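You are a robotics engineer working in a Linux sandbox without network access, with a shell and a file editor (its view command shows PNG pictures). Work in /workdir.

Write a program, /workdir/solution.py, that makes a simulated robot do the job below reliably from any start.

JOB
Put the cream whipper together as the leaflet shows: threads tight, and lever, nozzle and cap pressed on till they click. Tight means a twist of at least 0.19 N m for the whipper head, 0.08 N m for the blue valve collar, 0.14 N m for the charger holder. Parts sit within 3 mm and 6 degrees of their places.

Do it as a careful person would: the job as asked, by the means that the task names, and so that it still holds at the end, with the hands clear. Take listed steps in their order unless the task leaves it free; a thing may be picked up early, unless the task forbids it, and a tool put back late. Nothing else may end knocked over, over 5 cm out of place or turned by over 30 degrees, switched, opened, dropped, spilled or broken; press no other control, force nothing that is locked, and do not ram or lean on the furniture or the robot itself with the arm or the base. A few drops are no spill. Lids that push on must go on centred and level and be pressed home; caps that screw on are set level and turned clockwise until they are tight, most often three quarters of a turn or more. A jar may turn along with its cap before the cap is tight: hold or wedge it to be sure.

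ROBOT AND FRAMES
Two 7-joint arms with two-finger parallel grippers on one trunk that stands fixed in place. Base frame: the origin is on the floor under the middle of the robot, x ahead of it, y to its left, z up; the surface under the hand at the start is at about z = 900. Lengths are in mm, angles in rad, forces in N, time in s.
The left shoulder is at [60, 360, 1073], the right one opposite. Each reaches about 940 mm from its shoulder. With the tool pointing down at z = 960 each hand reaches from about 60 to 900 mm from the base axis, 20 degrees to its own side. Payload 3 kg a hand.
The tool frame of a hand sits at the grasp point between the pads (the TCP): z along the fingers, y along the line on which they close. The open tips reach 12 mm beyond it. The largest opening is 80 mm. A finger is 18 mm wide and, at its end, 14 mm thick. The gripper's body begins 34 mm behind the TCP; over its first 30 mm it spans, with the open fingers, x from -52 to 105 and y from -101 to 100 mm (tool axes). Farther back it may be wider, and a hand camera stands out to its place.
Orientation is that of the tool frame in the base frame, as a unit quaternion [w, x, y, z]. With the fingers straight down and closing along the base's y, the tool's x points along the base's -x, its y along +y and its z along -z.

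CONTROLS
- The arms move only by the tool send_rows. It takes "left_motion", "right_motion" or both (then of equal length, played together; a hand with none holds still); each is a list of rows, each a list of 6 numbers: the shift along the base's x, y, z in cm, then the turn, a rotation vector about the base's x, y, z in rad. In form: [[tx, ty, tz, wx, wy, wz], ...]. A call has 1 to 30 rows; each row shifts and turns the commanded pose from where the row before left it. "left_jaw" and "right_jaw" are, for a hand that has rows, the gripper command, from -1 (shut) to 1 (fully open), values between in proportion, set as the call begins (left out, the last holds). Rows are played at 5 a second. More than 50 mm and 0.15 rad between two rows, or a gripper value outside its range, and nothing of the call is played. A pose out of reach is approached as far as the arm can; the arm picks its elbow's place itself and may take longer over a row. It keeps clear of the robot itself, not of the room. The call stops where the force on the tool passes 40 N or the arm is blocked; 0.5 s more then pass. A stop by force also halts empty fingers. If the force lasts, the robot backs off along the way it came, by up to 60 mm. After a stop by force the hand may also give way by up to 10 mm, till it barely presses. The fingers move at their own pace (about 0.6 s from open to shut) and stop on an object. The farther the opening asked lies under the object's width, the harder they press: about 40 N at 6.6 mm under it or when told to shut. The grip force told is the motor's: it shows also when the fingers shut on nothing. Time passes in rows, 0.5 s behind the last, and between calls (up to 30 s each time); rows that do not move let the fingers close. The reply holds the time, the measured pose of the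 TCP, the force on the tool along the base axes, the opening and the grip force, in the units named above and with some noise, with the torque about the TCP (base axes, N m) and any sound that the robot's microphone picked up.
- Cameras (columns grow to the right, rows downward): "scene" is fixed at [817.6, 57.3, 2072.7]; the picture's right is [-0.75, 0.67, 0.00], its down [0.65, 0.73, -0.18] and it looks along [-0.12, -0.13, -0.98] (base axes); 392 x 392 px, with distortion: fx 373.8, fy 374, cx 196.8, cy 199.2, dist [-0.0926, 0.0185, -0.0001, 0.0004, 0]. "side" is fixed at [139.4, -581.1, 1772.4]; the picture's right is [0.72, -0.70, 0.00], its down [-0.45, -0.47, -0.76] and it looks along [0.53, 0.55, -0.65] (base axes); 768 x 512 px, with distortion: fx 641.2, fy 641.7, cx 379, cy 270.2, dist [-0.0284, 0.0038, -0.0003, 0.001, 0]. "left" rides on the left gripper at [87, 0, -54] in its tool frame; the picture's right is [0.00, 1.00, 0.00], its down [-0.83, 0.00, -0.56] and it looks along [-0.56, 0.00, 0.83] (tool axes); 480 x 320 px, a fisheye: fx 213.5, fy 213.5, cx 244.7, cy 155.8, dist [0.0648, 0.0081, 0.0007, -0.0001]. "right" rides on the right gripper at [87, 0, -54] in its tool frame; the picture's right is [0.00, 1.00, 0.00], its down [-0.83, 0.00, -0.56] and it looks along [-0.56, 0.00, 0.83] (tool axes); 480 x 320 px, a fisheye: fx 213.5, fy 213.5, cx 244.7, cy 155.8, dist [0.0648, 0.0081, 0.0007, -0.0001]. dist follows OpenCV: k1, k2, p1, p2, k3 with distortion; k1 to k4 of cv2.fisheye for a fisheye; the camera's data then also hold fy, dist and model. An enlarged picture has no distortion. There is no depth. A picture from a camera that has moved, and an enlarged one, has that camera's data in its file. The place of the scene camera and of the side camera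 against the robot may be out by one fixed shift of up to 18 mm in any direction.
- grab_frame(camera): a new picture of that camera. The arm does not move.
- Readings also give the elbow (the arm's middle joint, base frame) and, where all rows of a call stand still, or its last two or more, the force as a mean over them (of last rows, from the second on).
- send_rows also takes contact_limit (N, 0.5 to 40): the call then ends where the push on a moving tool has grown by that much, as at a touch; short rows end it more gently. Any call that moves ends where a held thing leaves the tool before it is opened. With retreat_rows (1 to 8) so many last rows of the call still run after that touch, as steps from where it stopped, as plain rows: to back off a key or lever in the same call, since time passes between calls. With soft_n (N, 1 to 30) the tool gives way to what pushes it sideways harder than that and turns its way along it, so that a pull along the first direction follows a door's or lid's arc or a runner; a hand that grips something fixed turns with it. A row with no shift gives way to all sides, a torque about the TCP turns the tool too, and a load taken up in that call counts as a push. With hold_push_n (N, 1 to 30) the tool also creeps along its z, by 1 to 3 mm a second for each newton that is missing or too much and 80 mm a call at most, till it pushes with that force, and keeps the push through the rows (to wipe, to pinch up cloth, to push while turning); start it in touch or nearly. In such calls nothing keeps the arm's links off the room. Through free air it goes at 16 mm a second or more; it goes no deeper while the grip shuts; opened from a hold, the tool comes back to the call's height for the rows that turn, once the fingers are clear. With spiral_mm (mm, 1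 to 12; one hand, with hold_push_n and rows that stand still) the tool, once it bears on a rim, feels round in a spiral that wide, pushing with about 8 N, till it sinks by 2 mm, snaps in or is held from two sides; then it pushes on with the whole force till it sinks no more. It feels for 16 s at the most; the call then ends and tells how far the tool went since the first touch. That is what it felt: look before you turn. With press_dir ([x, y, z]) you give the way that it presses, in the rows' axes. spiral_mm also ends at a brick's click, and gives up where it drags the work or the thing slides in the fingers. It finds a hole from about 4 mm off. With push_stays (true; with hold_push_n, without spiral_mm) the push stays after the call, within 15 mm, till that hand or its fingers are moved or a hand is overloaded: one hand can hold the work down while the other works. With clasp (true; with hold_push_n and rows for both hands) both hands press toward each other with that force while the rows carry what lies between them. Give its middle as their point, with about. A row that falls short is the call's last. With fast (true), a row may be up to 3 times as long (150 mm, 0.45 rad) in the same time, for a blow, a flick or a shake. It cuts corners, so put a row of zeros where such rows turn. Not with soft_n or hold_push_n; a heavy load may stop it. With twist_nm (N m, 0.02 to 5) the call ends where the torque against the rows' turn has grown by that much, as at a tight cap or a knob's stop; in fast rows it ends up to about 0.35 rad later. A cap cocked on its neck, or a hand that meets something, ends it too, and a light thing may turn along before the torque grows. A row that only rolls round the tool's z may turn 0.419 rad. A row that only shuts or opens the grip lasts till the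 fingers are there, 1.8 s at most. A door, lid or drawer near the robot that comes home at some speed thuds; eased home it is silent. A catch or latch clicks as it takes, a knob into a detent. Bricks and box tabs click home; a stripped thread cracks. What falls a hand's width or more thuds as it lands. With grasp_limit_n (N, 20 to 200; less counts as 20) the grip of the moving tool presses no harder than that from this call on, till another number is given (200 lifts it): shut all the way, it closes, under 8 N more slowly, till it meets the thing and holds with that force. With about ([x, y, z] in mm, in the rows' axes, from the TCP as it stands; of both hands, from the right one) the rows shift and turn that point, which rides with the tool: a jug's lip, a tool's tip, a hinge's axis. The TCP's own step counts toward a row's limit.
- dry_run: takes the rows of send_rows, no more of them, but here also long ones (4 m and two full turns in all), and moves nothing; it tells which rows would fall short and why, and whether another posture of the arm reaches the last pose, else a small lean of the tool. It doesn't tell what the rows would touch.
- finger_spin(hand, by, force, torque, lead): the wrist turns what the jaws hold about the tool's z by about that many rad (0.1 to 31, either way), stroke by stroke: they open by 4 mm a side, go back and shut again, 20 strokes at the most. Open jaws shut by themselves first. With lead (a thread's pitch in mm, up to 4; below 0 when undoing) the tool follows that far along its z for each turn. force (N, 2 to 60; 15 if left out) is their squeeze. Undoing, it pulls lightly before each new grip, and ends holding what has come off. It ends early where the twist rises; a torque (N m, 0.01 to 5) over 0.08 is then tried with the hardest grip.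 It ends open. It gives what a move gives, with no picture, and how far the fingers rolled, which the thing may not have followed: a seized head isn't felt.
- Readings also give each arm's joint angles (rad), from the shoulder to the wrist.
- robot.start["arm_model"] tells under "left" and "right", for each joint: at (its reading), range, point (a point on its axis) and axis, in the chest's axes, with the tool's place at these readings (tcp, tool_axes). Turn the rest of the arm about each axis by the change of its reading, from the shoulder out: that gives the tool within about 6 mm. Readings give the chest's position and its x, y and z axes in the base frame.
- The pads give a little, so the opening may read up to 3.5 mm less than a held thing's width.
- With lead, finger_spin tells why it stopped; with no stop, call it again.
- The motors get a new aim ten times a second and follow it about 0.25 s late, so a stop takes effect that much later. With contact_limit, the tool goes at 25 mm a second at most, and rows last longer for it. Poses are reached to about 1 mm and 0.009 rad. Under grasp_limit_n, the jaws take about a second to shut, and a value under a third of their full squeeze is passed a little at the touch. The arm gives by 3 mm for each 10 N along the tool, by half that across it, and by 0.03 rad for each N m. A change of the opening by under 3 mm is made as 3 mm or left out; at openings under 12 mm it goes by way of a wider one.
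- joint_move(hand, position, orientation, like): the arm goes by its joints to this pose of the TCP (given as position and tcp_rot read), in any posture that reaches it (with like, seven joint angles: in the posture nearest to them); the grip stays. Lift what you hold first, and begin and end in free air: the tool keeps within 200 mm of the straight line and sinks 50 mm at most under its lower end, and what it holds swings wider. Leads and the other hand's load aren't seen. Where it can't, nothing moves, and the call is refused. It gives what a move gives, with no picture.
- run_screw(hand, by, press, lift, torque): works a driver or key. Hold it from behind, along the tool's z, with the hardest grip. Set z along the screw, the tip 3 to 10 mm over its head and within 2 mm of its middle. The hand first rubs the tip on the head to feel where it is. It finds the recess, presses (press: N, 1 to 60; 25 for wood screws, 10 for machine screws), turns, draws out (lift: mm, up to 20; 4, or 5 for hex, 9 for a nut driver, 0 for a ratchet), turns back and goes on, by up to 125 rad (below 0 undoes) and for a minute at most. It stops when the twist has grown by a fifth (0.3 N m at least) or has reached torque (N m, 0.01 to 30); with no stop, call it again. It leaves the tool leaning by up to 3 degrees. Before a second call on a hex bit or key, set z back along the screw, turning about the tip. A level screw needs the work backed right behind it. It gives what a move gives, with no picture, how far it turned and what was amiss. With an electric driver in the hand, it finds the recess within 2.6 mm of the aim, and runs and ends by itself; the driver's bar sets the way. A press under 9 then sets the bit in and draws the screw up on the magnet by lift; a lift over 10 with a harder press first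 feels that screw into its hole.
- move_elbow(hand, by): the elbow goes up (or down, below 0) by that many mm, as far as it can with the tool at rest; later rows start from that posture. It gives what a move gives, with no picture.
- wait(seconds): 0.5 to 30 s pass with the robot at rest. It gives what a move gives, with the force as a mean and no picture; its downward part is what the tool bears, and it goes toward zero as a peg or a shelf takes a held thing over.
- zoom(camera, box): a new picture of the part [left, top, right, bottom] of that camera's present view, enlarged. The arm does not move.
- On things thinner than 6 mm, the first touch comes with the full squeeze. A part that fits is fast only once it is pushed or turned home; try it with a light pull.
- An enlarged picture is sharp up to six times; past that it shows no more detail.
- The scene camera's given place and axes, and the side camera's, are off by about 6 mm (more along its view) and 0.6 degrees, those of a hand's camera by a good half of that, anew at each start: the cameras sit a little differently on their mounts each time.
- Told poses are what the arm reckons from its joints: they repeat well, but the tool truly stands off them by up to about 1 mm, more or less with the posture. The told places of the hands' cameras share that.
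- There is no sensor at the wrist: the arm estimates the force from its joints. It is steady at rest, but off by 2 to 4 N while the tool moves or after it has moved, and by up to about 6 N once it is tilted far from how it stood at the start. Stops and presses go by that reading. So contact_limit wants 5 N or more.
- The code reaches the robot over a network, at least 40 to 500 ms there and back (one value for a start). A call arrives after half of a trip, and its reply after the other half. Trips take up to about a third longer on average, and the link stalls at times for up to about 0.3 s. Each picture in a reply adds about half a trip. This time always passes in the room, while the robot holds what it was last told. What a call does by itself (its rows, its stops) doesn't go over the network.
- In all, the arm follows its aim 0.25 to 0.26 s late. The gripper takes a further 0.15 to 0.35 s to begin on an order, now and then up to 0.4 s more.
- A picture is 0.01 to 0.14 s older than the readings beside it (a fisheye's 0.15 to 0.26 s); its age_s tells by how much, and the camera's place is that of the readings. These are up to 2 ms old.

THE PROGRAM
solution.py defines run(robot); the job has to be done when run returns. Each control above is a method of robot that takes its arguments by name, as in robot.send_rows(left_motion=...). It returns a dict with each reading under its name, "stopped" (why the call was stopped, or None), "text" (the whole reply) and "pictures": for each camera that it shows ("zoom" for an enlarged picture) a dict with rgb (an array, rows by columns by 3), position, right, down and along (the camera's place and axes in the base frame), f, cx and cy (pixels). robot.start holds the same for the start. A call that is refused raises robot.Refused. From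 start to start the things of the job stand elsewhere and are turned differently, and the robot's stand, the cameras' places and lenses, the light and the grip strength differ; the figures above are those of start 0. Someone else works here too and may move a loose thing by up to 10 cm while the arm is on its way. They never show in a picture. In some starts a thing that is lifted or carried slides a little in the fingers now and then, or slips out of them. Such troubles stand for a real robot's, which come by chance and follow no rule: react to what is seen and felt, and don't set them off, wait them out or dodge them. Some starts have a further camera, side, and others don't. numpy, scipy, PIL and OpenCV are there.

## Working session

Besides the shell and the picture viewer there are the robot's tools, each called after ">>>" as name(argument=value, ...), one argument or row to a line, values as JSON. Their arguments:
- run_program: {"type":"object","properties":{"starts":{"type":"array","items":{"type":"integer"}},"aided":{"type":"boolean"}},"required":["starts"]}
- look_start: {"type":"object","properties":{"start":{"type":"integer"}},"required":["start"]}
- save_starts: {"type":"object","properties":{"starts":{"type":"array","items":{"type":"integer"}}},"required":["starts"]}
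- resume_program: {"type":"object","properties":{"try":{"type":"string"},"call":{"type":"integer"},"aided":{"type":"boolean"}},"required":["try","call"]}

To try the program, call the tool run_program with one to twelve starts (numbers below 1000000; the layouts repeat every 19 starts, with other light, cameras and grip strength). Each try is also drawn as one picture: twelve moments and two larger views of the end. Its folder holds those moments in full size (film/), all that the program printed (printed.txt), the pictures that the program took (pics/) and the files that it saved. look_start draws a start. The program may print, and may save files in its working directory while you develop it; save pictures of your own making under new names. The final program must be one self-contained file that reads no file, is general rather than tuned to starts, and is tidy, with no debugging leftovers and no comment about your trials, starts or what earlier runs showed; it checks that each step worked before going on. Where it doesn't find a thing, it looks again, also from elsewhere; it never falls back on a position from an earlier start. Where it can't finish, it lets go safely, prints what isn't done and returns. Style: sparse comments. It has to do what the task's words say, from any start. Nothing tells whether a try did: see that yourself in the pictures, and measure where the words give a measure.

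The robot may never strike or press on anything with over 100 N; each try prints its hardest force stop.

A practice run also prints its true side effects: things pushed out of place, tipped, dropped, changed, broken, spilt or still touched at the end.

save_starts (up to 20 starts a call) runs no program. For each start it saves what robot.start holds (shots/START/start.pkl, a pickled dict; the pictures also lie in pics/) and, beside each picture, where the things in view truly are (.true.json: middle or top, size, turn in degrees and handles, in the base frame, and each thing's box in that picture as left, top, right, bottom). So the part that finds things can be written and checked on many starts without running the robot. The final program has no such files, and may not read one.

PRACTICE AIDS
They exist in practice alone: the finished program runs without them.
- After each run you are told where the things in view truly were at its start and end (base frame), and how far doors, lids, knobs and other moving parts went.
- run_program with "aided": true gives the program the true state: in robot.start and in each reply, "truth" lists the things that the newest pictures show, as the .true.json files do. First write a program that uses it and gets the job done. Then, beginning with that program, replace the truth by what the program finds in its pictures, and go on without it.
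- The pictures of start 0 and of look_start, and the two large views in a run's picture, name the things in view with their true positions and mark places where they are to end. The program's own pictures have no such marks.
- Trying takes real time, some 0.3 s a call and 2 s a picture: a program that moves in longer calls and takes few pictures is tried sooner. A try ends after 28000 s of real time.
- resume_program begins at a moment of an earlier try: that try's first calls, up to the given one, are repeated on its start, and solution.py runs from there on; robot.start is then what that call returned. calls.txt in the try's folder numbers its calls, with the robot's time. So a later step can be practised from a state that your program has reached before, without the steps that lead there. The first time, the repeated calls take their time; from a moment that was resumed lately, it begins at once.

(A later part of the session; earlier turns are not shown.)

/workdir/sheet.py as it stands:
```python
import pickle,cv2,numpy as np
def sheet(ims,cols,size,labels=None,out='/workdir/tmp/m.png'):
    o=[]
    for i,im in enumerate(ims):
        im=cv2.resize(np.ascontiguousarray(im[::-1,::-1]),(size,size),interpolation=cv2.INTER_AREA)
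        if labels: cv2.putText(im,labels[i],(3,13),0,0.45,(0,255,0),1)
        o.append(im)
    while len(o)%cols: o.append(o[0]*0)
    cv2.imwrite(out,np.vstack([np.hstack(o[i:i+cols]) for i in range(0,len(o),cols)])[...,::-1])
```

```bash
cd /workdir && cat -n src/d_job.py | sed -n 330,700p; cat hook.py build.sh sum.sh; cat tmp/var.py
```

```text
   330	
   331	        def touch(target, force):
   332	            return arm.go(at_height(target, home[2, 3] - 8), pace=2, contact_limit=force)
   333	
   334	        above = shift(z=part.entered + 10) @ home
   335	        bears = arm.pose[2, 3] > above[2, 3] and arm.go(above, pace=4, contact_limit=8) or touch(home, 7)
   336	        if bears and not entered():
   337	            bears = touch(arm.pose, 10)
   338	        if bears and not entered():
   339	            arm.play([STILL] * 3, hold_push_n=10, spiral_mm=3, press_dir=[0, 0, -1])
   340	        return bears and entered()
   341	
   342	    def screw(self, name):
   343	        """Runs the part down in a light grip, then turns on in a firm one; returns the twist felt."""
   344	        arm, part, thread = self.worker, PARTS[name], THREADS[name]
   345	        centre = np.array([*arm.foot[:2], self.seat(name)[2, 3] + part.rest + part.pinch[2] + 5])
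   346	        middle, sweep = (0, 90) if name == 'head' else (arm.easy_yaw(centre) + 20 * arm.side, 220)
   347	        loose = part.width + 7
   348	        arm.release(loose)
   349	        arm.go(pointing_down(centre, hand_yaw(arm.pose)), pace=5)
   350	        start = pointing_down(centre, middle + sweep / 2)
   351	        arm.roll(arm.roll_of(start) - arm.roll_of(arm.pose), loose)
   352	        for _ in range(int(np.ceil((thread.turns + 0.25) * 360 / sweep))):
   353	            arm.roll(-sweep, part.width - 3, thread.pitch)
   354	            arm.roll(sweep, loose, thread.pitch)
   355	        arm.roll(15 - sweep / 2, loose)
   356	        twists = []
   357	        while len(twists) < 2 or len(twists) < 4 and max(twists) < thread.tight:
   358	            arm.roll(-30, 0, grasp_limit_n=thread.grip)
   359	            gripping = arm.reading('ft_torque')[2]
   360	            arm.grip(loose)
   361	            twists.append(gripping - arm.reading('ft_torque')[2])
   362	            arm.roll(30, loose)
   363	        return max(twists)
   364	
   365	    def probe(self, name):
   366	        """Touches the top of the released part; returns how far it stands above its place."""
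   367	        arm, part = self.worker, PARTS[name]
   368	        top = bounds(SHAPES[name])[1][2]
   369	        tool = self.seat(name) @ self.placement(name, inverse(pointing_down((part.pinch[0], 0, top + 12))))
   370	        arm.go(shift(z=max(tool[2, 3] + 18 - arm.pose[2, 3], 20)) @ arm.pose, pace=15)
   371	        arm.travel(shift(z=18) @ tool, self.safe_height(arm))
   372	        arm.grip(22 if name == 'gasket' else 0)
   373	        arm.go(shift(z=-8) @ tool, pace=2, contact_limit=7)
   374	        if name in PUSH_FITS and not arm.clicked and abs(arm.pose[2, 3] - tool[2, 3]) < part.entered:
   375	            arm.press(30, 8)
   376	        excess = arm.pose[2, 3] - tool[2, 3]
   377	        arm.go(shift(z=20) @ arm.pose, pace=10)
   378	        return excess
   379	
   380	    def fasten(self, name):
   381	        arm, note = self.worker, 'in place'
   382	        if name in THREADS:
   383	            note = f'screwed on, twist {self.screw(name):.2f} N m'
   384	        elif name in PUSH_FITS:
   385	            arm.press(24, PARTS[name].rest + 5)
   386	            note = 'clicked on'
   387	        arm.release(PARTS[name].width + (7 if name == 'lever' else 12))
   388	        excess = self.probe(name)
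   389	        if abs(excess) > 2.5:
   390	            raise Setback(f'its top is {excess:+.0f} mm from its place')
   391	        if name in PUSH_FITS and not arm.clicked:
   392	            raise Setback('it did not click')
   393	        print(f'{name}: {note} ({excess:+.1f} mm)')
   394	
   395	    def attempt(self, name):
   396	        body, seat, part = self.loose[name], self.seat(name), PARTS[name]
   397	        arm = self.worker
   398	        if self.holder and norm(body.pose[:3, 3] - seat[:3, 3]) < part.entered and tilt(body.pose) < 8:
   399	            if name in THREADS:
   400	                self.loose[name].pose = moved_to(upright(body.pose), (*seat[:2, 3], body.pose[2, 3]))
   401	                tool = pointing_down(apply(body.pose, part.pinch) + 6 * UP)
   402	                arm.travel(tool @ shift(z=-40), self.safe_height(arm) + part.pinch[2], jaw=part.width + 12)
   403	                self.close_on(name, tool)
   404	        else:
   405	            self.pick(name)
   406	            self.worker.clicked = False
   407	            self.origin = self.loose.pop(name).pose
   408	            if not any(self.lower(name, self.bring(name)) for _ in range(3)):
   409	                raise Setback('it does not go onto its seat')
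   410	        self.loose.pop(name, None)
   411	        self.fasten(name)
   412	
   413	    def put_back(self):
   414	        """Sets a part that is still in the hand down where it came from, and lifts the hand clear."""
   415	        arm = self.worker
   416	        if arm.load:
   417	            tool = self.origin @ inverse(arm.held)
   418	            arm.travel(tool @ shift(z=-25), self.safe_height(arm))
   419	            arm.go(tool @ shift(z=3), pace=3, contact_limit=7)
   420	        if arm is not self.holder:
   421	            arm.release(arm.reading('opening') + 14)
   422	            arm.go(arm.within_reach(arm.pose @ shift(z=-25)), pace=12)
   423	
   424	    def face_lever_away(self):
   425	        """Turns the whole whipper until the lever's pin points away from the holding hand."""
   426	        arm = self.worker
   427	        remaining = (bearing(self.whipper.pose[:3, 0]) - 180) % 360
   428	        if abs(wrap(remaining)) > 20:
   429	            tool = pointing_down(apply(self.seat('head'), (0, 0, 26)), 45)
   430	            arm.travel(tool, self.safe_height(arm), jaw=72)
   431	            self.holder.grip(64)
   432	            strokes = int(remaining / 90) + 1
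   433	            for _ in range(strokes):
   434	                arm.roll(-remaining / strokes, 54)
   435	                arm.roll(remaining / strokes, 68)
   436	            self.holder.grip(0)
   437	            self.read_head()
   438	
   439	    def read_head(self):
   440	        """Finds out which way the head has come to face."""
   441	        views = self.views_from_above(self.worker, self.whipper)
   442	        self.whipper = best_turn(views, 'head', self.whipper.pieces, self.whipper.pose, (1.5, 1.5, 0, 0, 0))
   443	        self.inspect(self.worker, views)
   444	
   445	    def add(self, name):
   446	        """Fits one part, trying again after setbacks; returns whether it is on."""
   447	        near = None
   448	        for _ in range(8):
   449	            try:
   450	                if name not in self.loose:
   451	                    self.find(name, near)
   452	                self.attempt(name)
   453	                break
   454	            except (Setback, self.robot.Refused) as trouble:
   455	                print(f'{name}: {trouble}')
   456	                near = self.worker.pose[:3, 3]
   457	                self.loose.pop(name, None)
   458	                with suppress(Setback):
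   459	                    self.put_back()
   460	        else:
   461	            return False
   462	        self.whipper.pieces = self.whipper.pieces + placed(SHAPES[name], shift(*PARTS[name].seat))
   463	        self.done.append(name)
   464	        if name == 'head':
   465	            self.read_head()
   466	            self.face_lever_away()
   467	        else:
   468	            self.inspect(self.worker)
   469	        return True
   470	
   471	    def assemble(self):
   472	        self.survey(list(SHAPES))
   473	        self.whipper = self.loose.pop('bottle')
   474	        self.cups = [Body(CUPS[name], self.loose[name].pose) for name in CUPS if name in self.loose]
   475	        for name in PARTS:
   476	            if not self.add(name):
   477	                break
   478	
   479	    def stand_clear(self):
   480	        with suppress(Setback, self.robot.Refused):
   481	            if self.worker.load:
   482	                self.put_back()
   483	            if self.worker is not self.holder:
   484	                self.withdraw(self.worker)
   485	        with suppress(Setback, self.robot.Refused):
   486	            self.let_go()
   487	
   488	
   489	def run(robot):
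   490	    job = Job(robot)
   491	    try:
   492	        job.assemble()
   493	    except (Setback, robot.Refused) as trouble:
   494	        print(f'Stopped: {trouble}.')
   495	    job.stand_clear()
   496	    missing = [name for name in PARTS if name not in job.done]
   497	    print(f'Not fitted: {", ".join(missing)}.' if missing else 'The whipper is assembled.')

# ---------------- dev hook
import pickle, sys, traceback, time
np.set_printoptions(precision=1, suppress=True, linewidth=200)
LOG = open('log.txt', 'w'); PICS = []; S = dict(truth=None, clock=0, job=None)
def say(*a): print('%6.1f' % S['clock'], *a, file=LOG, flush=True)
_print = print
def print(*a, **k):
    _print(*a, **k)
    if 'file' not in k: say('PRINT', *a)
def T(n):
    return next((t for t in S['truth'] or [] if t['name'].endswith(n)), None)
def err(n, pose):
    t = T(n)
    if t is None: return 'at %s y%.0f t%.0f' % (pose[:3, 3], bearing(pose[:3, 0]), tilt(pose))
    lo, hi = bounds(SHAPES[n], pose); c = apply(pose, np.mean(bounds(SHAPES[n]), 0))
    s = 'err %s' % np.r_[c[:2] - t['centre'][:2], lo[2] - t['foot_top_z'][0]]
    if n in KEYED: s += ' dyaw %.1f' % wrap(bearing(pose[:3, 0]) - t['yaw'] - 90)
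    if t['tilt'] > 1 or tilt(pose) > 1.5: s += ' tilt %.0f/true %.0f' % (tilt(pose), t['tilt'])
    return s
def tru(n):
    t = T(n)
    return '' if t is None else '| %s %d,%d,%d y%d t%d' % (n, *t['centre'][:2], t['foot_top_z'][0], t['yaw'] + 90, t['tilt'])
class Proxy:
    def __init__(s, r): s.r = r; s.start = r.start; s.Refused = r.Refused; S['truth'] = r.start.get('truth')
    def __getattr__(s, k):
        def call(**a):
            r = getattr(s.r, k)(**a); S['clock'] = r.get('clock', S['clock'])
            if r.get('truth'): S['truth'] = list({t['name']: t for t in (S['truth'] or []) + r['truth']}.values())
            st = [f.name for f in traceback.extract_stack() if f.name in vars(Job) or f.name in vars(Arm)]
            if k == 'zoom':
                arm = S['job'].arms[a['camera'] == 'right']; p = dict(r['pictures']['zoom']); p['rgb'] = cv2.imencode('.png', p['rgb'])[1]
                w = S['job'].whipper
                PICS.append(dict(tag=st, n=cur(), hand=arm.name, pic=p, p=arm.reading('position'), o=arm.reading('opening'), box=a['box'], truth=S['truth'], clock=S['clock'],
                                 error=arm.camera.error, weight=arm.camera.weight, held=arm.held, whipper=w and w.pose, done=list(S['job'].done), loose={n: b.pose for n, b in S['job'].loose.items()}))
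            elif k == 'send_rows':
                h = 'left' if 'left_motion' in a else 'right'
                ex = [l[:110] for l in r['text'].split('\n') if not l.startswith(('clock', 'left_', 'right_', 'chest', 'left joints', 'right joints', 'stops so far')) and 'as much as was asked' not in l]
                if ex or 'press' in st or (r['stopped'] and 'probe' not in st):
                    say('   ', '/'.join(st[-3:-1]), np.array(r[h + '_position']), 'F', np.array(r[h + '_force']), 'o', r[h + '_opening'], r[h + '_finger_force'], tru(cur()), *ex)
            return r
        return call
def cur(): return next((n for n in PARTS if n not in S['job'].done), 'cap')
def after(cls, name, f):
    g = getattr(cls, name)
    def wrapped(s, *a, **k):
        r = g(s, *a, **k); f(s, r, *a, **k); return r
    setattr(cls, name, wrapped)
def werr(j): return err('head', j.seat('head')) if 'head' in j.done else err('bottle', j.whipper.pose)
after(Job, '__init__', lambda j, r, *a: S.update(job=j))
SEEN = {}
def _scan(j, r, arm, spot, names, *a, **k):
    say('scan', arm.name, np.array(spot[:2]))
    for n, b in j.loose.items():
        if SEEN.get(n) is not b: SEEN[n] = b; say('  found', n, 'q%.2f' % b.quality, err(n, b.pose))
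after(Job, 'scan', _scan)
after(Job, 'inspect', lambda j, r, arm, *a: say('inspect', arm.name, 'q%.2f' % j.whipper.quality, werr(j), 'cam', arm.camera.error * np.repeat([1, 57.3], 3)))
after(Job, 'read_head', lambda j, r: say('read_head q%.2f' % j.whipper.quality, werr(j), tru('head')))
after(Job, 'on_seat', lambda j, r, n, v: say('on_seat', n, 'q%.2f' % r.quality, err(n, r.pose)))
after(Job, 'plan_pick', lambda j, r, n: say('PLAN', n, j.worker.name, 'yaw %.0f lean %.0f' % (hand_yaw(r), lean(r)), 'bottle', j.whipper.pose[:2, 3], tru('bottle')))
after(Job, 'close_on', lambda j, r, n, t: (SEEN.update({n: j.loose[n]}), say('gripped', n, 'q%.2f' % j.loose[n].quality, err(n, j.worker.pose @ j.worker.held), 'o', j.worker.reading('opening'), j.worker.reading('finger_force'))))
after(Job, 'bring', lambda j, r, n: say('hover', n, 'yaw %.0f' % hand_yaw(r), 'q%.2f' % S['q'], 'whipper', werr(j), 'held q%.2f' % S['hq'], j.worker.held[:3, 3], err(n, j.worker.pose @ j.worker.held)))
after(Job, 'lower', lambda j, r, n, home: say('lower', n, r, 'off', j.worker.pose[:3, 3] - home[:3, 3], tru(n)))
after(Job, 'probe', lambda j, r, n: say('probe', n, '%.1f' % r, tru(n), tru('bottle')))
_grip = Arm.grip
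def grip(s, *a, **k):
    t = s.reading('ft_torque')[2]; f = s.reading('finger_force'); _grip(s, *a, **k)
    if sys._getframe(1).f_code.co_name in ('screw', 'tighten'): say('   twist %.2f F %.0f' % (t - s.reading('ft_torque')[2], f), tru(cur()), tru('bottle'))
Arm.grip = grip
_put = Job.put_back
def put_back(j): say('trouble', j.worker.pose[:3, 3], tru(cur())); _put(j); say('cleared', tru(cur()))
Job.put_back = put_back
_fit, _pih = fit, pose_in_hand
def fit(*a, **k): b = _fit(*a, **k); S['q'] = b.quality; return b
def pose_in_hand(v, n, held, *a):
    r = _pih(v, n, held, *a); S['hq'] = r[1]
    if r[0] is not held: say('   SLID', held[:3, 3], '->', r[0][:3, 3], 'q%.2f' % r[1], err(n, v.tool @ r[0]))
    return r
_run = run
def run(robot):
    try: _run(Proxy(robot))
    except BaseException: say(traceback.format_exc()); _print(traceback.format_exc()[-300:])
    say('END', *[tru(n) for n in SHAPES]); pickle.dump(PICS, open('log.pkl', 'wb'))
#!/bin/bash
# ./build.sh [dev]
cd /workdir; cat src/*.py > solution.py
[ "$1" = dev ] && cat hook.py >> solution.py
[ -n "$2" ] && cat $2 >> solution.py
python -m py_compile solution.py && wc -l solution.py
#!/bin/bash
# summary of hook logs: ./sum.sh 013
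for f in runs/$1_*/log.txt; do echo -n "${f:14:-8}: "; awk '/ lower [a-z]* (True|False)/{s=$0; sub(/.*off \[ */,"",s); sub(/\].*/,"",s); split(s,a," +"); printf "%s%s %s; ", substr($3,1,3), ($4=="True"?"":"!"), a[3]} /heard: snap/{s=$0; sub(/.*F \[ */,"",s); sub(/\].*/,"",s); split(s,a," +"); printf "(snap %s) ", a[3]} /went since/{printf "(spiral) "} /SLID/{printf "(SLID) "} /passed its limit/{printf "(FORCE) "} /out of reach/{printf "(REACH) "}' $f; echo; done
_run2 = run
def run(robot):
    if int(robot.start['left_position'][0] * 10) % 2:
        say('VARIANT full grip')
        for n in THREADS: THREADS[n] = THREADS[n]._replace(grip=60)
    _run2(robot)
```

```bash
cd /workdir && cat mock.py; cat dev.py
```

```text
"""dev: kinematic mock with flat rendering. python mock.py START [drop_prob seed]"""
import sys,os,pickle,json,numpy as np,cv2
start=int(sys.argv[1]); PD=float(sys.argv[2]) if len(sys.argv)>2 else 0; rng=np.random.default_rng(start)
os.makedirs(f'/workdir/tmp/m{start}',exist_ok=True); os.chdir(f'/workdir/tmp/m{start}'); cv2.setNumThreads(1)
exec(compile(open('/workdir/solution.py').read(),'/workdir/solution.py','exec'))
COL=dict(steel=(120,120,125),red=(200,40,35),black=(25,25,28),brass=(190,150,40),blue=(60,130,200),white=(235,235,235),wood=(190,155,110),finger=(30,30,30))
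class Mock:
    class Refused(Exception): pass
    def __init__(s):
        s.start=pickle.load(open(f'/workdir/shots/{start%19}/start.pkl','rb'))
        b={4:(710,-160),5:(710,-160),13:(710,-160),14:(710,-160),10:(710,-10),8:(660,-160),18:(660,-110),0:(660,40),2:(660,-10),12:(660,-10),16:(660,-10)}.get(start%19,(660,-60)); s.b=np.array(b)
        rel=dict(bottle=(0,0),gasket=(-60,150),valve=(-60,270),head=(70,155),collar=(70,280),lever=(-40,-140),charger=(85,-150),holder=(85,-240),nozzle=(-45,-240),cap=(15,-320))
        s.P={n:shift(*(s.b+r),964) for n,r in rel.items()}; s.cups={n:s.P[n] for n in CUPS}; s.on=['bottle']; s.snapped=set(); s.turned={n:0 for n in THREADS}
        s.T={h:pointing_down(s.start[h+'_position']) for h in('left','right')}; s.o=dict(left=80,right=80); s.g=dict(left=None,right=None); s.pen=dict(left=0,right=0); s.tz=dict(left=0,right=0)
        s.e={h:rng.normal(0,1,6)*[2,2,4,.005,.005,.005] for h in s.T}; s.t=0; s.cam=Camera(s.start['pictures']['left']); s.start['truth']=s.truth(); s.warned=set(); s.roll={}
        s.A={h:Arm(s,h) for h in s.T}
    def truth(s): return [dict(name=n,centre=apply(p,np.mean(bounds(SHAPES[n]),0)),yaw=bearing(p[:3,0])-90,tilt=tilt(p),foot_top_z=[b[2] for b in bounds(SHAPES[n],p)]) for n,p in s.P.items()]
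    def reply(s,stop=None,text=''):
        r=dict(stopped=stop,text='clock'+text,clock=s.t,truth=s.truth())
        for h,T in s.T.items():
            x,y,z,w=Rotation.from_matrix(T[:3,:3]).as_quat()
            r.update({h+'_position':list(T[:3,3]),h+'_tcp_rot':[w,x,y,z],h+'_force':[0,0,s.pen[h]*3.3],h+'_ft_torque':[0,0,s.tz[h]],h+'_opening':round(s.o[h],1),h+'_finger_force':30 if s.g[h] or s.o[h]==0 else 0})
        return r
    def warn(s,*a):
        if a[:3] not in s.warned: s.warned.add(a[:3]); print('WARN',*a,[f.name for f in traceback.extract_stack() if f.name in vars(Job)][-2:])
    def seat(s,n): return (s.P['head']@shift(z=-123) if 'head' in s.on else s.P['bottle'])@shift(*PARTS[n].seat)
    def land(s,n):
        c=s.P[n][:2,3]
        for i in range(99):
            R=turn(z=rng.uniform(0,360))@(turn(x=90) if n not in('gasket','head','lever') and rng.random()<.7 else np.eye(4)); xy=c+rng.normal(0,30+i,2)
            on=(abs(xy-s.b-[25,0])<[155,390]).all(); lo,hi=bounds(SHAPES[n],R); s.P[n]=shift(*(xy-(lo+hi)[:2]/2),(964 if on else 900)-lo[2])@R; pts=cloud(SHAPES[n],s.P[n])
            if all(norm(pts[:,:2]-p[:2,3]).min()>32 for m,p in s.P.items() if m!=n) and all(clearance(T,hand_boxes(60),pts)>0 for T in s.T.values()) and (on or pts[:,0].max()<s.b[0]-130): break
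        print('landed',n,s.P[n][:3,3],'tilt',tilt(s.P[n]),'dir %.0f'%bearing(s.P[n][:3,2]),'bottle',s.P['bottle'][:2,3])
    def jaw(s,h,w):
        T=s.T[h]; n=s.g[h]
        if n and w>(PARTS[n].width if n in PARTS else 60):
            s.g[h]=None; s.tz[h]=0; s.pen[h]=0
            if n not in s.on and norm(s.P[n][:2,3]-s.seat(n)[:2,3])<3 and s.P[n][2,3]>1000: s.P[n]=moved_to(upright(s.P[n]),s.seat(n)[:3,3]+UP*(0 if n in s.snapped else PARTS[n].rest)); s.on.append(n)
        if not s.g[h]:
            old=s.o[h]; s.o[h]=w
            for n,p in s.P.items():
                l=apply(inverse(T),np.vstack([np.linspace(q.corners,np.roll(q.corners,40 if len(q.corners)>40 else 4,0),20).reshape(-1,3) for q in placed(SHAPES[n],p)])); l=l[(abs(l[:,0])<9)&(l[:,2]<11)&(l[:,2]>-10)&(abs(l[:,1])<old/2)]
                if len(l) and np.ptp(l[:,1])>w:
                    s.g[h]=n; s.o[h]=27 if n=='gasket' else np.ptp(l[:,1])-1; d=shift(*-T[:3,1]*(l[:,1].max()+l[:,1].min())/2)
                    for m in (s.on if n=='bottle' else [] if n in s.on else [n]): s.P[m]=d@s.P[m]
                    break
    def send_rows(s,contact_limit=None,spiral_mm=None,**k):
        h='left' if 'left_motion' in k else 'right'; rows=np.array(k[h+'_motion'])*[10,10,10,1,1,1]; assert 1<=len(rows)<=30; s.t+=.8+.2*len(rows); text=''
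        for r in rows: assert norm(r[:3])<=50 and norm(r[3:])<=(.419 if norm(r[:3])<1 and norm(r[3:5])==0 and lean(s.T[h])<1 else .15),r
        if h+'_jaw' in k: s.jaw(h,k[h+'_jaw']*40+40)
        n=s.g[h]
        if spiral_mm: rows=[np.r_[s.seat(n)[:2,3]-s.P[n][:2,3],0,0,0,0],np.array([0,0,-20,0,0,0])]; contact_limit=9; print('spiral',n,rows[0][:2])
        for r0 in rows:
          m=int(norm(r0[:3])/(.3 if contact_limit else 15))+1
          for r in [r0/m]*m:
            T=stepped(s.T[h],r); D=T@inverse(s.T[h]); hit=False
            if s.pen[h]>0 and norm(r[:2])==0: hit=True
            elif n and n!='bottle' and norm(r[3:])<.01 and r[2]<0:
                p=D@s.P[n]; d=norm(p[:2,3]-s.seat(n)[:2,3])
                hit=d<20 and p[2,3]>1000 and p[2,3]<s.seat(n)[2,3]+(5 if n=='gasket' else PARTS[n].rest if d<1.2 else PARTS[n].entered+3) or bounds(SHAPES[n],p)[0][2]<963.5<bounds(SHAPES[n],s.P[n])[0][2]
            elif not n and r[2]<0 and s.o[h]<23 and len(s.on)>1:
                m_=s.on[-1]; hit=norm(T[:2,3]-s.P[m_][:2,3])<9 and T[2,3]-12<bounds(SHAPES[m_],s.P[m_])[1][2]
            if hit:
                if contact_limit: return s.reply('the force on the tool changed by as much as was asked')
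                s.pen[h]=max(0,s.pen[h]-r[2]); m_=n or s.on[-1]
                if s.pen[h]>5 and m_ in PUSH_FITS and m_ not in s.snapped: s.snapped.add(m_); text='\nheard: snap'; s.P[m_]=at_height(s.P[m_],s.seat(m_)[2,3])
                continue
            s.T[h]=T; s.pen[h]=0
            if n=='bottle' or n=='head' and n in s.on and 'bottle' not in s.g.values():
                for m_ in s.on: s.P[m_]=D@s.P[m_]
            elif n in s.on and n in THREADS:
                a=min(-np.degrees(r[5]),THREADS[n].turns*360-s.turned[n]); s.turned[n]+=a; s.P[n]=s.P[n]@turn(z=-a)@shift(z=-a/360/THREADS[n].turns*PARTS[n].rest); s.tz[h]=.25*(s.turned[n]>=THREADS[n].turns*360)
            elif n:
                s.P[n]=D@s.P[n]
                if rng.random()<PD*norm(r[:3])/500: s.g[h]=None; s.o[h]=27*(n=='gasket'); s.land(n); return s.reply('the held thing left the tool')
            A=s.A[h]
            if A.stretch(T)>716: s.warn('reach',h,cur(),T[:3,3])
            if lean(T)<70 and abs(A.roll_of(T))>162: s.warn('roll',h,cur(),A.roll_of(T))
            if not contact_limit:
                B=hand_boxes(s.o[h]); o='left' if h=='right' else 'right'; oth=apply(s.T[o],box_points(hand_boxes(s.o[o])))
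                if clearance(T,B,oth)<0: s.warn('hands',h,cur(),T[:3,3])
                for m_,p in s.P.items():
                    if m_!=n and norm(p[:3,3]-T[:3,3])<260 and clearance(T,B,cloud(SHAPES[m_],p)[::2])<-.5: s.warn('hit',m_,cur(),T[:3,3])
        return s.reply(None,text)
    def joint_move(s,hand,position,orientation,like): s.t+=4; s.T[hand]=frame(position,Rotation.from_quat([*orientation[1:],orientation[0]]).as_matrix()); return s.reply()
    def wait(s,seconds): s.t+=seconds; return s.reply()
    def zoom(s,camera,box):
        s.t+=.5; told=s.T[camera]@MOUNT; C=told@twist(s.e[camera]); L=s.cam.lens; assert box[0]>=-1e-6 and box[1]>=-1e-6 and box[2]<=480.01 and box[3]<=320.01
        def ray(u):
            d=(np.array(u)-(L['cx'],L['cy']))/L['f']; th=norm(d)
            for i in range(9): th=norm(d)/(1+.0648*th**2+.0081*th**4)
            return unit(d)*np.tan(min(th,1.3))
        c=np.reshape(box,(2,2)).mean(0); R=np.array([ray(u) for u in((box[0],c[1]),(box[2],c[1]),(c[0],box[1]),(c[0],box[3]))]); f=480/np.ptp(R,axis=0).max(); cc=240-f*(R.min(0)+R.max(0))/2
        im=np.full((480,480,3),40,np.uint8)
        items=[q for n,p in s.P.items() for q in placed(SHAPES[n],p)]+[q for h in s.T for q in placed(finger_pieces(s.o[h]+1),s.T[h]@shift(z=-1))]
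        items.sort(key=lambda q:q.corners[:,2].max()+(30 if q.colour=='black' and np.ptp(q.corners[:,2])>60 else 0)-(15 if q.colour=='steel' and 1100<q.corners[:,2].max()<1103 else 0))
        tiles=[Piece('wood',block((x,x+31),(y,y+39),(963,964))) for x in s.b[0]-130+31*np.arange(10) for y in s.b[1]-390+39*np.arange(20)] if not hasattr(s,'tiles') else s.tiles; s.tiles=tiles
        for q in tiles+items:
            l=apply(inverse(C),q.corners)
            if l[:,2].min()<8: continue
            u=l[:,:2]/l[:,2:]*f+cc; cv2.fillConvexPoly(im,cv2.convexHull((u*16).astype(np.int32)),COL[q.colour],cv2.LINE_8,4)
            for r,at in q.rims: l=apply(inverse(C),circle(r,at)); cv2.fillConvexPoly(im,((l[:,:2]/l[:,2:]*f+cc)*16).astype(np.int32),(200,200,200) if r>20 else (70,70,70),cv2.LINE_8,4)
        return dict(pictures=dict(zoom=dict(rgb=im,f=f,cx=cc[0],cy=cc[1],position=told[:3,3],right=told[:3,0],down=told[:3,1],along=told[:3,2])),truth=s.truth())
run(Mock())
import pickle,glob,sys,time,numpy as np,cv2
np.set_printoptions(precision=2,suppress=True,linewidth=200)
for f in sorted(glob.glob('/workdir/src/*.py')): exec(compile(open(f).read(),f,'exec'))
from sheet import sheet
def qpose(p,q): return frame(p,Rotation.from_quat([*q[1:],q[0]]).as_matrix())
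def true_poses(truth):
    o={}
    for t in truth:
        n=t['name'].split()[-1]
        if n in SHAPES:
            T=shift(*t['centre'][:2],t['foot_top_z'][0])@turn(z=t['yaw']+90)
            if n=='lever': T=T@shift(18.65)
            o[n]=T
    return o
MOUNT0=frame((87,0,-54),np.array([[0,1,0],[-0.8276,0,-0.5613],[-0.5613,0,0.8276]]).T)
def load(run): return pickle.load(open(f'/workdir/runs/{run}/log.pkl','rb'))
def runs(p): return [f.split('/')[-2] for f in sorted(glob.glob(f'/workdir/runs/{p}_*/log.pkl'))]
ST0=pickle.load(open('/workdir/shots/0/start.pkl','rb'))
def cams(): return {h:Camera(ST0['pictures'][h]) for h in('left','right')}
def mkview(e,C):
    v=View(e['pic'],C[e['hand']],np.array(e['p'])); v.rgb=e['pic']['rgb']; v.screens=[Body(finger_pieces(e['o']),v.tool)]; return v
def draw(v,*bodies):
    im=v.rgb.copy()
    for b in bodies:
        oth=[o for o in bodies if o is not b]
        p,n,c=v.outline(b,oth)
        for u in v.pixels(p): cv2.circle(im,tuple((u*16).astype(int).tolist()),14,(0,255,0),-1,cv2.LINE_AA,4)
    return im
def calibrated(L):
    C=cams()
    for h,ns in(('left',('collar','gasket')),('right',('lever','holder','cap'))):
        for e in L:
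            if e['hand']==h and e['n'] in ns and (e['tag']=='pre' or e['tag']=='after' and e['n']=='gasket' or e['tag']=='lifted' and e['n'] in('collar','lever','cap')):
                T=true_poses(e['truth'])
                if e['n'] in T: fit([mkview(e,C)],Body(SHAPES[e['n']],T[e['n']],(1.5,1.5,0.3,0,0,0) if not C[h].calibrated else (.6,.6,.3,0,0,0)),calibrate=True)
    return C
SEATS=dict(valve=shift(*VALVE_BOSS,25),collar=shift(*VALVE_BOSS,26.5),lever=shift(*PIN,26.5),charger=shift(*CHARGER_BOSS,25),holder=shift(*CHARGER_BOSS,26.5),nozzle=shift(*VALVE_BOSS,54.5),cap=shift(*VALVE_BOSS,90))
GRIP=dict(gasket=15,head=21,valve=27,collar=26,lever=14,charger=52,holder=58,nozzle=26,cap=14)
def hv(e,cam=None):
    """view from a hook entry, with the camera as it was then"""
    p=dict(e['pic']); p['rgb']=cv2.imdecode(p['rgb'],1)
    if cam is None: cam=cams()[e['hand']]; cam.error,cam.weight=e['error'],e['weight']
    v=View(p,cam,np.array(e['p'])); v.rgb=p['rgb']; v.screens=[Body(finger_pieces(e['o']),v.tool)]; return v
def asm(done): return SHAPES['bottle']+[p for n in done for p in placed(SHAPES[n],shift(*PARTS[n].seat))]
def tagged(L,*tags): return [e for e in L if all(t in e['tag'] for t in tags)]
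```

```bash
cd /workdir && cat runs/013_start20/log.txt | cut -c1-230
```

```text
   0.0 VARIANT full grip
   2.1 scan left [684.  165.6]
   2.1   found gasket q1.00 err [ 2.6 -2.3  0. ]
   2.1   found collar q1.00 err [ 1.6 -1.9  0. ]
   2.1   found head q0.79 err [ 2.5 -1.6  0. ] dyaw 0.5
   2.1   found bottle q0.66 err [ 4.  -2.9  0. ]
   2.1   found valve q0.61 err [ 1.3 -2.9  0. ]
  11.1 scan right [684. -66.]
  11.1   found lever q1.00 err [ 0.8 -0.9  0. ] dyaw -0.7
  11.1   found holder q0.97 err [ 1.4 -3.8  0. ]
  11.1   found nozzle q0.72 err [-0.5 -2.3  0. ]
  11.1   found charger q0.69 err [ 2.4 -2.8  0. ]
  16.1 scan right [ 684.  -297.6]
  16.1   found cap q1.00 err [ 1.5 -1.9  0. ]
  27.7 inspect right q0.68 err [0.  0.4 0. ] cam [-1.  -0.4 -0.1  0.3  0.2  0.2]
  46.8 PLAN gasket left yaw 0 lean 0 bottle [583. -82.] | bottle 582,-82,964 y0 t0
  55.3 inspect left q0.64 err [ 0.6 -0.  -0. ] cam [ 1.4 -1.2 -2.4  0.   0.2  0.1]
  65.7 gripped gasket q1.00 err [-0.1  0.8 -0. ] o 26.4 3.6
  70.8 hover gasket yaw -2 q0.72 whipper err [ 0.8 -0.  -0. ] held q0.21 [ 0.4  0.  15.2] err [-0.3 -0.2  0.5]
  77.8     lower/go [ 582.8  -82.2 1114.5] F [-0.6 -1.5  0.7] o 26.4 3.5 | gasket 582,-82,1099 y-3 t0
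  77.8 lower gasket True off [-0.3 -0.1  5.3] | gasket 582,-82,1099 y-3 t0
  88.1 probe gasket 0.5 | gasket 582,-82,1094 y-3 t0 | bottle 582,-82,964 y0 t0
  88.1 PRINT gasket: in place (+0.5 mm)
  95.3 inspect left q0.70 err [ 0.5  0.1 -0. ] cam [ 1.3 -1.1 -2.4  0.1  0.2  0.1]
  95.3 PLAN head left yaw 0 lean 0 bottle [582.5 -81.9] | bottle 582,-82,964 y0 t0
 106.9 gripped head q0.75 err [ 0.2 -0.  -0.2] dyaw 0.5 o 57.4 42.4
 112.4 hover head yaw -0 q0.66 whipper err [ 0.6 -0.1 -0. ] held q0.57 [-0.8 -0.  21. ] err [0.7 0.4 0.3] dyaw 0.1
 120.3     lower/go [ 582.2  -82.  1116.2] F [ 0.  -1.3 -2.3] o 57.4 42.2 | head 582,-82,1095 y0 t0
 120.3 lower head True off [0.4 0.1 8.2] | head 582,-82,1095 y0 t0
 175.6    twist 0.47 F 41 | head 582,-82,1087 y169 t0 | bottle 582,-82,964 y-11 t0
 180.3    twist 0.68 F 43 | head 582,-82,1087 y168 t0 | bottle 582,-82,964 y-12 t0
 193.0 probe head 0.8 | head 582,-82,1087 y168 t0 | bottle 582,-82,964 y-12 t0
 193.0 PRINT head: screwed on, twist 0.68 N m (+0.8 mm)
 200.9 inspect left q0.76 err [ 0.1 -0.1 -0. ] dyaw 0.0 cam [ 1.2 -1.2 -2.3  0.   0.2  0.1]
 200.9 read_head q0.76 err [ 0.1 -0.1 -0. ] dyaw 0.0 | head 582,-82,1087 y168 t0
 200.9 PLAN valve left yaw 0 lean 0 bottle [582.  -82.1] | bottle 582,-82,964 y-12 t0
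 213.8 gripped valve q0.88 err [-0.1 -0.  -0. ] o 10.7 42.5
 219.9 hover valve yaw 3 q0.81 whipper err [-0.   0.1 -0. ] dyaw 0.1 held q0.84 [-0.1 -0.  26.5] err [-0.  -0.3  0.3]
 226.8     lower/go [ 578.8  -97.6 1138.8] F [ 1.2 -0.1  0.7] o 10.7 43.4 | valve 579,-98,1112 y3 t0
 226.8 lower valve True off [ 0.1 -0.3  0.3] | valve 579,-98,1112 y3 t0
 237.2 probe valve 0.5 | valve 579,-98,1112 y3 t0 | bottle 582,-82,964 y-12 t0
 237.2 PRINT valve: in place (+0.5 mm)
 244.8 inspect left q0.72 err [ 0.1 -0.1 -0. ] dyaw 0.4 cam [ 1.2 -1.3 -2.2  0.1  0.2  0.1]
 244.8 PLAN collar left yaw 0 lean 0 bottle [582.1 -82.1] | bottle 582,-82,964 y-12 t0
 255.7 gripped collar q0.96 err [-0.2  0.1 -0. ] o 23.5 42.7
 262.0 hover collar yaw 3 q0.78 whipper err [ 0.1  0.  -0. ] dyaw 0.5 held q0.98 [ 0.1 -0.  26.3] err [-0.5 -0.   0.6]
 269.0     lower/go [ 578.6  -97.1 1144.3] F [-1.1  0.5 -1.1] o 23.2 42.9 | collar 579,-97,1118 y19 t0
 269.0 lower collar True off [-0.4  0.3  4.5] | collar 579,-97,1118 y19 t0
 318.7    twist 0.06 F 43 | collar 579,-97,1113 y19 t0 | bottle 582,-82,964 y-11 t0
 323.5    twist 0.03 F 43 | collar 579,-97,1113 y19 t0 | bottle 582,-82,964 y-11 t0
 328.1    twist 0.06 F 43 | collar 579,-98,1113 y19 t0 | bottle 582,-82,964 y-11 t0
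 332.8    twist 0.02 F 43 | collar 579,-98,1113 y19 t0 | bottle 582,-82,964 y-11 t0
 345.9 probe collar 0.2 | collar 579,-97,1113 y19 t0 | bottle 582,-82,964 y-11 t0
 345.9 PRINT collar: screwed on, twist 0.06 N m (+0.2 mm)
 353.7 inspect left q0.70 err [ 0.1  0.1 -0. ] dyaw -0.2 cam [ 1.2 -1.1 -2.2  0.1  0.2  0.1]
 368.9 inspect left q0.81 err [ 0.3 -0.3 -0. ] dyaw -0.2 cam [ 1.1 -1.  -2.3  0.1  0.2  0.2]
 388.2 PLAN lever right yaw -1 lean 0 bottle [583. -22.] | bottle 583,-22,964 y-11 t0
 396.2 inspect right q0.68 err [-0.2  0.3 -0. ] dyaw -0.9 cam [-1.  -0.5  0.1  0.3  0.2  0.2]
 406.4 gripped lever q1.00 err [-0.2  0.1 -0. ] dyaw 0.2 o 12.2 43.1
 416.5 hover lever yaw 168 q0.64 whipper err [ 0.1  0.6 -0. ] dyaw -0.8 held q0.94 [-6.5 -0.  14.1] err [ 0.5  0.6 -0.1] dyaw 0.3
 424.9     lower/go [ 608.8  -26.7 1127.9] F [ 1.2 -0.4  3. ] o 12.2 42.9 | lever 620,-29,1114 y168 t0
 424.9 lower lever True off [0.1 0.  0.3] | lever 620,-29,1114 y168 t0
 426.0     fasten/press [ 608.8  -26.7 1127.8] F [ 1.1 -0.5  5.9] o 12.2 42.9 | lever 620,-29,1114 y168 t0
 427.1     fasten/press [ 608.8  -26.6 1127.8] F [ 0.9 -0.8  9.1] o 12.2 42.6 | lever 620,-29,1114 y168 t0
 428.4     fasten/press [ 608.8  -26.7 1127.6] F [-0.2 -0.8 13. ] o 12.2 43.0 | lever 620,-29,1113 y168 t1
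 429.5     fasten/press [ 608.7  -26.7 1127.6] F [ 0.3  1.7 15.5] o 12.2 43.2 | lever 620,-29,1113 y168 t1
 430.6     fasten/press [ 608.8  -26.8 1126.8] F [-1.9 -1.5 17. ] o 12.2 43.2 | lever 621,-29,1113 y168 t0 heard: snap
 431.5     fasten/press [ 608.8  -26.8 1126.8] F [-1.8 -0.7  2.4] o 12.2 43.1 | lever 621,-29,1113 y168 t0
 442.0 probe lever -0.4 | lever 620,-29,1113 y168 t0 | bottle 583,-22,964 y-11 t0
 442.0 PRINT lever: clicked on (-0.4 mm)
 451.2 inspect right q0.64 err [-0.1  0.3 -0. ] dyaw -1.9 cam [-1.1 -0.2 -0.3  0.3  0.2  0.2]
 451.2 PLAN charger right yaw 0 lean 0 bottle [582.9 -21.8] | bottle 583,-22,964 y-11 t0
 462.1 gripped charger q0.90 err [ 0.4 -0.2  0. ] o 17.1 43.4
 468.0 hover charger yaw 32 q0.75 whipper err [-0.1  0.4 -0. ] dyaw -1.7 held q0.64 [ 0.5 -0.  52.5] err [ 0.4  0.3 -0.2]
 476.8     lower/go [ 587.1   -6.3 1164.7] F [0.2 0.6 1.2] o 17.1 42.8 | charger 586,-7,1112 y33 t0
 476.8 lower charger True off [0.4 0.2 0.2] | charger 586,-7,1112 y33 t0
 488.0 probe charger 0.4 | charger 586,-7,1112 y33 t0 | bottle 583,-22,964 y-11 t0
 488.0 PRINT charger: in place (+0.4 mm)
 495.8 inspect right q0.60 err [ 0.1  0.4 -0. ] dyaw -2.2 cam [-1.2 -0.3  0.   0.3  0.3  0.2]
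 495.8 PLAN holder right yaw 0 lean 0 bottle [583.1 -21.6] | bottle 583,-22,964 y-11 t0
 508.1 gripped holder q0.96 err [-0.3  0.3 -0.1] o 25.8 42.9
 514.6 hover holder yaw 2 q0.72 whipper err [-0.3  0.2  0. ] dyaw -1.8 held q0.89 [-0.1  0.  57.6] err [ 0.1  0.1 -0.4]
 524.0     lower/go [ 585.4   -7.2 1175.3] F [1.4 1.4 2.1] o 25.8 42.7 | holder 586,-7,1118 y2 t0
 524.0 lower holder True off [-0.5 -0.2  4.2] | holder 586,-7,1118 y2 t0
 573.6    twist 0.45 F 42 | holder 586,-7,1113 y2 t0 | bottle 583,-22,964 y-11 t0
 578.0    twist 0.55 F 43 | holder 586,-7,1113 y2 t0 | bottle 583,-22,964 y-11 t0
 591.6 probe holder -0.0 | holder 586,-7,1113 y2 t0 | bottle 583,-22,964 y-11 t0
 591.6 PRINT holder: screwed on, twist 0.55 N m (-0.0 mm)
 599.6 inspect right q0.67 err [-0.   0.2 -0. ] dyaw -1.8 cam [-1.1 -0.1 -0.6  0.3  0.3  0.2]
 599.6 PLAN nozzle right yaw 0 lean 0 bottle [583.  -21.8] | bottle 583,-22,964 y-11 t0
 611.9 gripped nozzle q0.77 err [ 0.3  0.1 -0.1] o 17.7 43.3
 614.9     travel/go [ 615.6 -299.5 1099.2] F [ 0.3  0.3 -0.4] o 0.0 30.8 | nozzle 615,-300,964 y35 t0 stopped in row 4 (right hand): the held thing left the tool; the commanded pose is now the measured one
 614.9 PRINT nozzle: it slipped out of the fingers
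 614.9 trouble [ 615.6 -299.5 1099.2] | nozzle 615,-300,964 y35 t0
 617.7 cleared | nozzle 615,-300,964 y35 t0
 619.9 scan right [ 615.6 -299.5]
 619.9   found nozzle q0.95 err [ 0. -0.  0.]
 619.9 PLAN nozzle right yaw 0 lean 0 bottle [583.  -21.8] | bottle 583,-22,964 y-11 t0
 630.2 gripped nozzle q0.77 err [ 0.2  0.3 -0. ] o 17.7 43.2
 636.9 hover nozzle yaw 77 q0.75 whipper err [ 0.2  0.3 -0. ] dyaw -1.7 held q0.86 [ 0.2  0.  25.4] err [ 0.9  0.7 -0. ]
 645.4     lower/go [ 580.   -36.5 1172.4] F [ 0.6 -1.1  0.4] o 17.7 42.6 | nozzle 580,-37,1147 y112 t1
 645.4 lower nozzle True off [0.2 0.4 5.5] | nozzle 580,-37,1147 y112 t1
 646.5     fasten/press [ 579.9  -36.5 1172.4] F [ 0.9 -1.2  4.3] o 17.7 43.3 | nozzle 580,-37,1147 y112 t0
 647.6     fasten/press [ 579.9  -36.5 1172.4] F [ 0.5 -1.2  5.9] o 17.7 43.0 | nozzle 580,-37,1147 y112 t0
 648.7     fasten/press [ 579.9  -36.4 1171.7] F [ 0.  -1.3  9.2] o 17.7 42.7 | nozzle 580,-37,1146 y112 t0
 649.9     fasten/press [ 580.   -36.5 1170.9] F [ 0.6 -2.2 12.1] o 17.7 43.2 | nozzle 580,-37,1146 y112 t0
 651.0     fasten/press [ 580.   -36.5 1170.5] F [ 0.8 -2.7 14.1] o 17.7 43.2 | nozzle 580,-37,1145 y112 t0
 652.1     fasten/press [ 580.1  -36.3 1166.5] F [ 0.3 -1.2 12.3] o 17.7 43.5 | nozzle 580,-37,1141 y112 t0 heard: snap
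 653.0     fasten/press [ 580.1  -36.3 1166.5] F [ 1.2 -0.2  1.8] o 17.7 43.5 | nozzle 580,-37,1141 y112 t0
 664.2 probe nozzle -0.0 | nozzle 580,-37,1141 y112 t0 | bottle 583,-22,964 y-10 t0
 664.2 PRINT nozzle: clicked on (-0.0 mm)
 671.0 inspect right q0.68 err [-0.3  0.6 -0. ] dyaw -1.5 cam [-1.1 -0.1 -0.4  0.3  0.3  0.2]
 671.0 PLAN cap right yaw 0 lean 0 bottle [582.7 -21.5] | bottle 583,-22,964 y-10 t0
 683.2 gripped cap q1.00 err [ 0.4  0.4 -0.1] o 18.0 42.9
 689.9 hover cap yaw 62 q0.70 whipper err [-0.2  0.3 -0. ] dyaw -1.6 held q1.00 [-0.1 -0.  13.7] err [ 0.1  0.2 -0.2]
 697.0     lower/go [ 579.4  -36.6 1191.3] F [ 1.6 -1.4  2.4] o 18.0 43.4 | cap 579,-37,1178 y63 t1
 697.0 lower cap True off [0.1 0.4 0.6] | cap 579,-37,1178 y63 t1
 698.1     fasten/press [ 579.4  -36.5 1191.2] F [ 1.5 -1.6  5.3] o 18.0 42.9 | cap 579,-37,1178 y63 t1
 699.2     fasten/press [ 579.4  -36.5 1191.1] F [ 1.3 -1.8  8.9] o 18.0 42.9 | cap 579,-37,1178 y63 t1
 700.3     fasten/press [ 579.6  -36.6 1190.4] F [ 0.4 -1.5 10.4] o 18.0 42.8 | cap 579,-37,1177 y63 t1 heard: snap
 701.2     fasten/press [ 579.7  -36.6 1190.4] F [ 1.1 -0.9  1.7] o 18.0 43.0 | cap 580,-37,1177 y63 t1
 713.5 probe cap 0.1 | cap 580,-37,1177 y63 t0 | bottle 583,-22,964 y-10 t0
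 713.5 PRINT cap: clicked on (+0.1 mm)
 721.5 inspect right q0.66 err [-0.1  0.4 -0. ] dyaw -1.5 cam [-1.  -0.1 -0.4  0.3  0.2  0.2]
 734.2 PRINT The whipper is assembled.
 734.2 END | bottle 583,-22,964 y-10 t0 | gasket 583,-22,1094 y-13 t0 | head 583,-22,1087 y169 t0 | valve 580,-37,1112 y5 t0 | collar 580,-37,1113 y20 t0 | lever 620,-29,1113 y168 t0 | charger 586,-7,1112 y33 t0 | holder 586,-7,11
```

View /workdir/start0/pics/000_side.png

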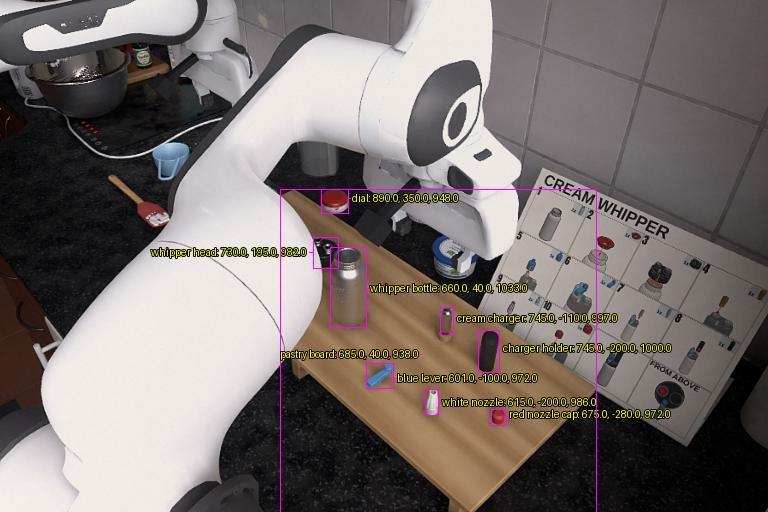

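```bash
cd /workdir && grep -n -B2 -A3 "left the tool" runs/011_*/log.txt runs/012_*/log.txt | cut -c1-260 | head -120
```

```text
runs/012_start2/log.txt-129-    ~~~~~~^^^^^^^^^^^^^^^^^^^^^^^^^^^^^^^^^^^^^^^^^^^
runs/012_start2/log.txt-130-  File "solution.py", line 78, in send
runs/012_start2/log.txt:131:    if s.last['stopped'] and 'left the tool' in s.last['stopped']: say('DROP',s.last['clock'],s.pose(h)[0]); raise Drop()
runs/012_start2/log.txt-132-                                                                                                             ^^^^^^^^^^^^
runs/012_start2/log.txt-133-<run_path>.Drop
runs/012_start2/log.txt-134-
--
runs/012_start22/log.txt-52-    ~~~~~~^^^^^^^^^^^^^^^^^^^^^^^^^^^^^^^^^^^^^^^^^^^
runs/012_start22/log.txt-53-  File "solution.py", line 78, in send
runs/012_start22/log.txt:54:    if s.last['stopped'] and 'left the tool' in s.last['stopped']: say('DROP',s.last['clock'],s.pose(h)[0]); raise Drop()
runs/012_start22/log.txt-55-                                                                                                             ^^^^^^^^^^^^
runs/012_start22/log.txt-56-<run_path>.Drop
runs/012_start22/log.txt-57-
--
runs/012_start7/log.txt-56-    ~~~~~~^^^^^^^^^^^^^^^^^^^^^^^^^^^^^^^^^^^^^^^^^^^
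runs/012_start7/log.txt-57-  File "solution.py", line 78, in send
runs/012_start7/log.txt:58:    if s.last['stopped'] and 'left the tool' in s.last['stopped']: say('DROP',s.last['clock'],s.pose(h)[0]); raise Drop()
runs/012_start7/log.txt-59-                                                                                                             ^^^^^^^^^^^^
runs/012_start7/log.txt-60-<run_path>.Drop
runs/012_start7/log.txt-61-
```

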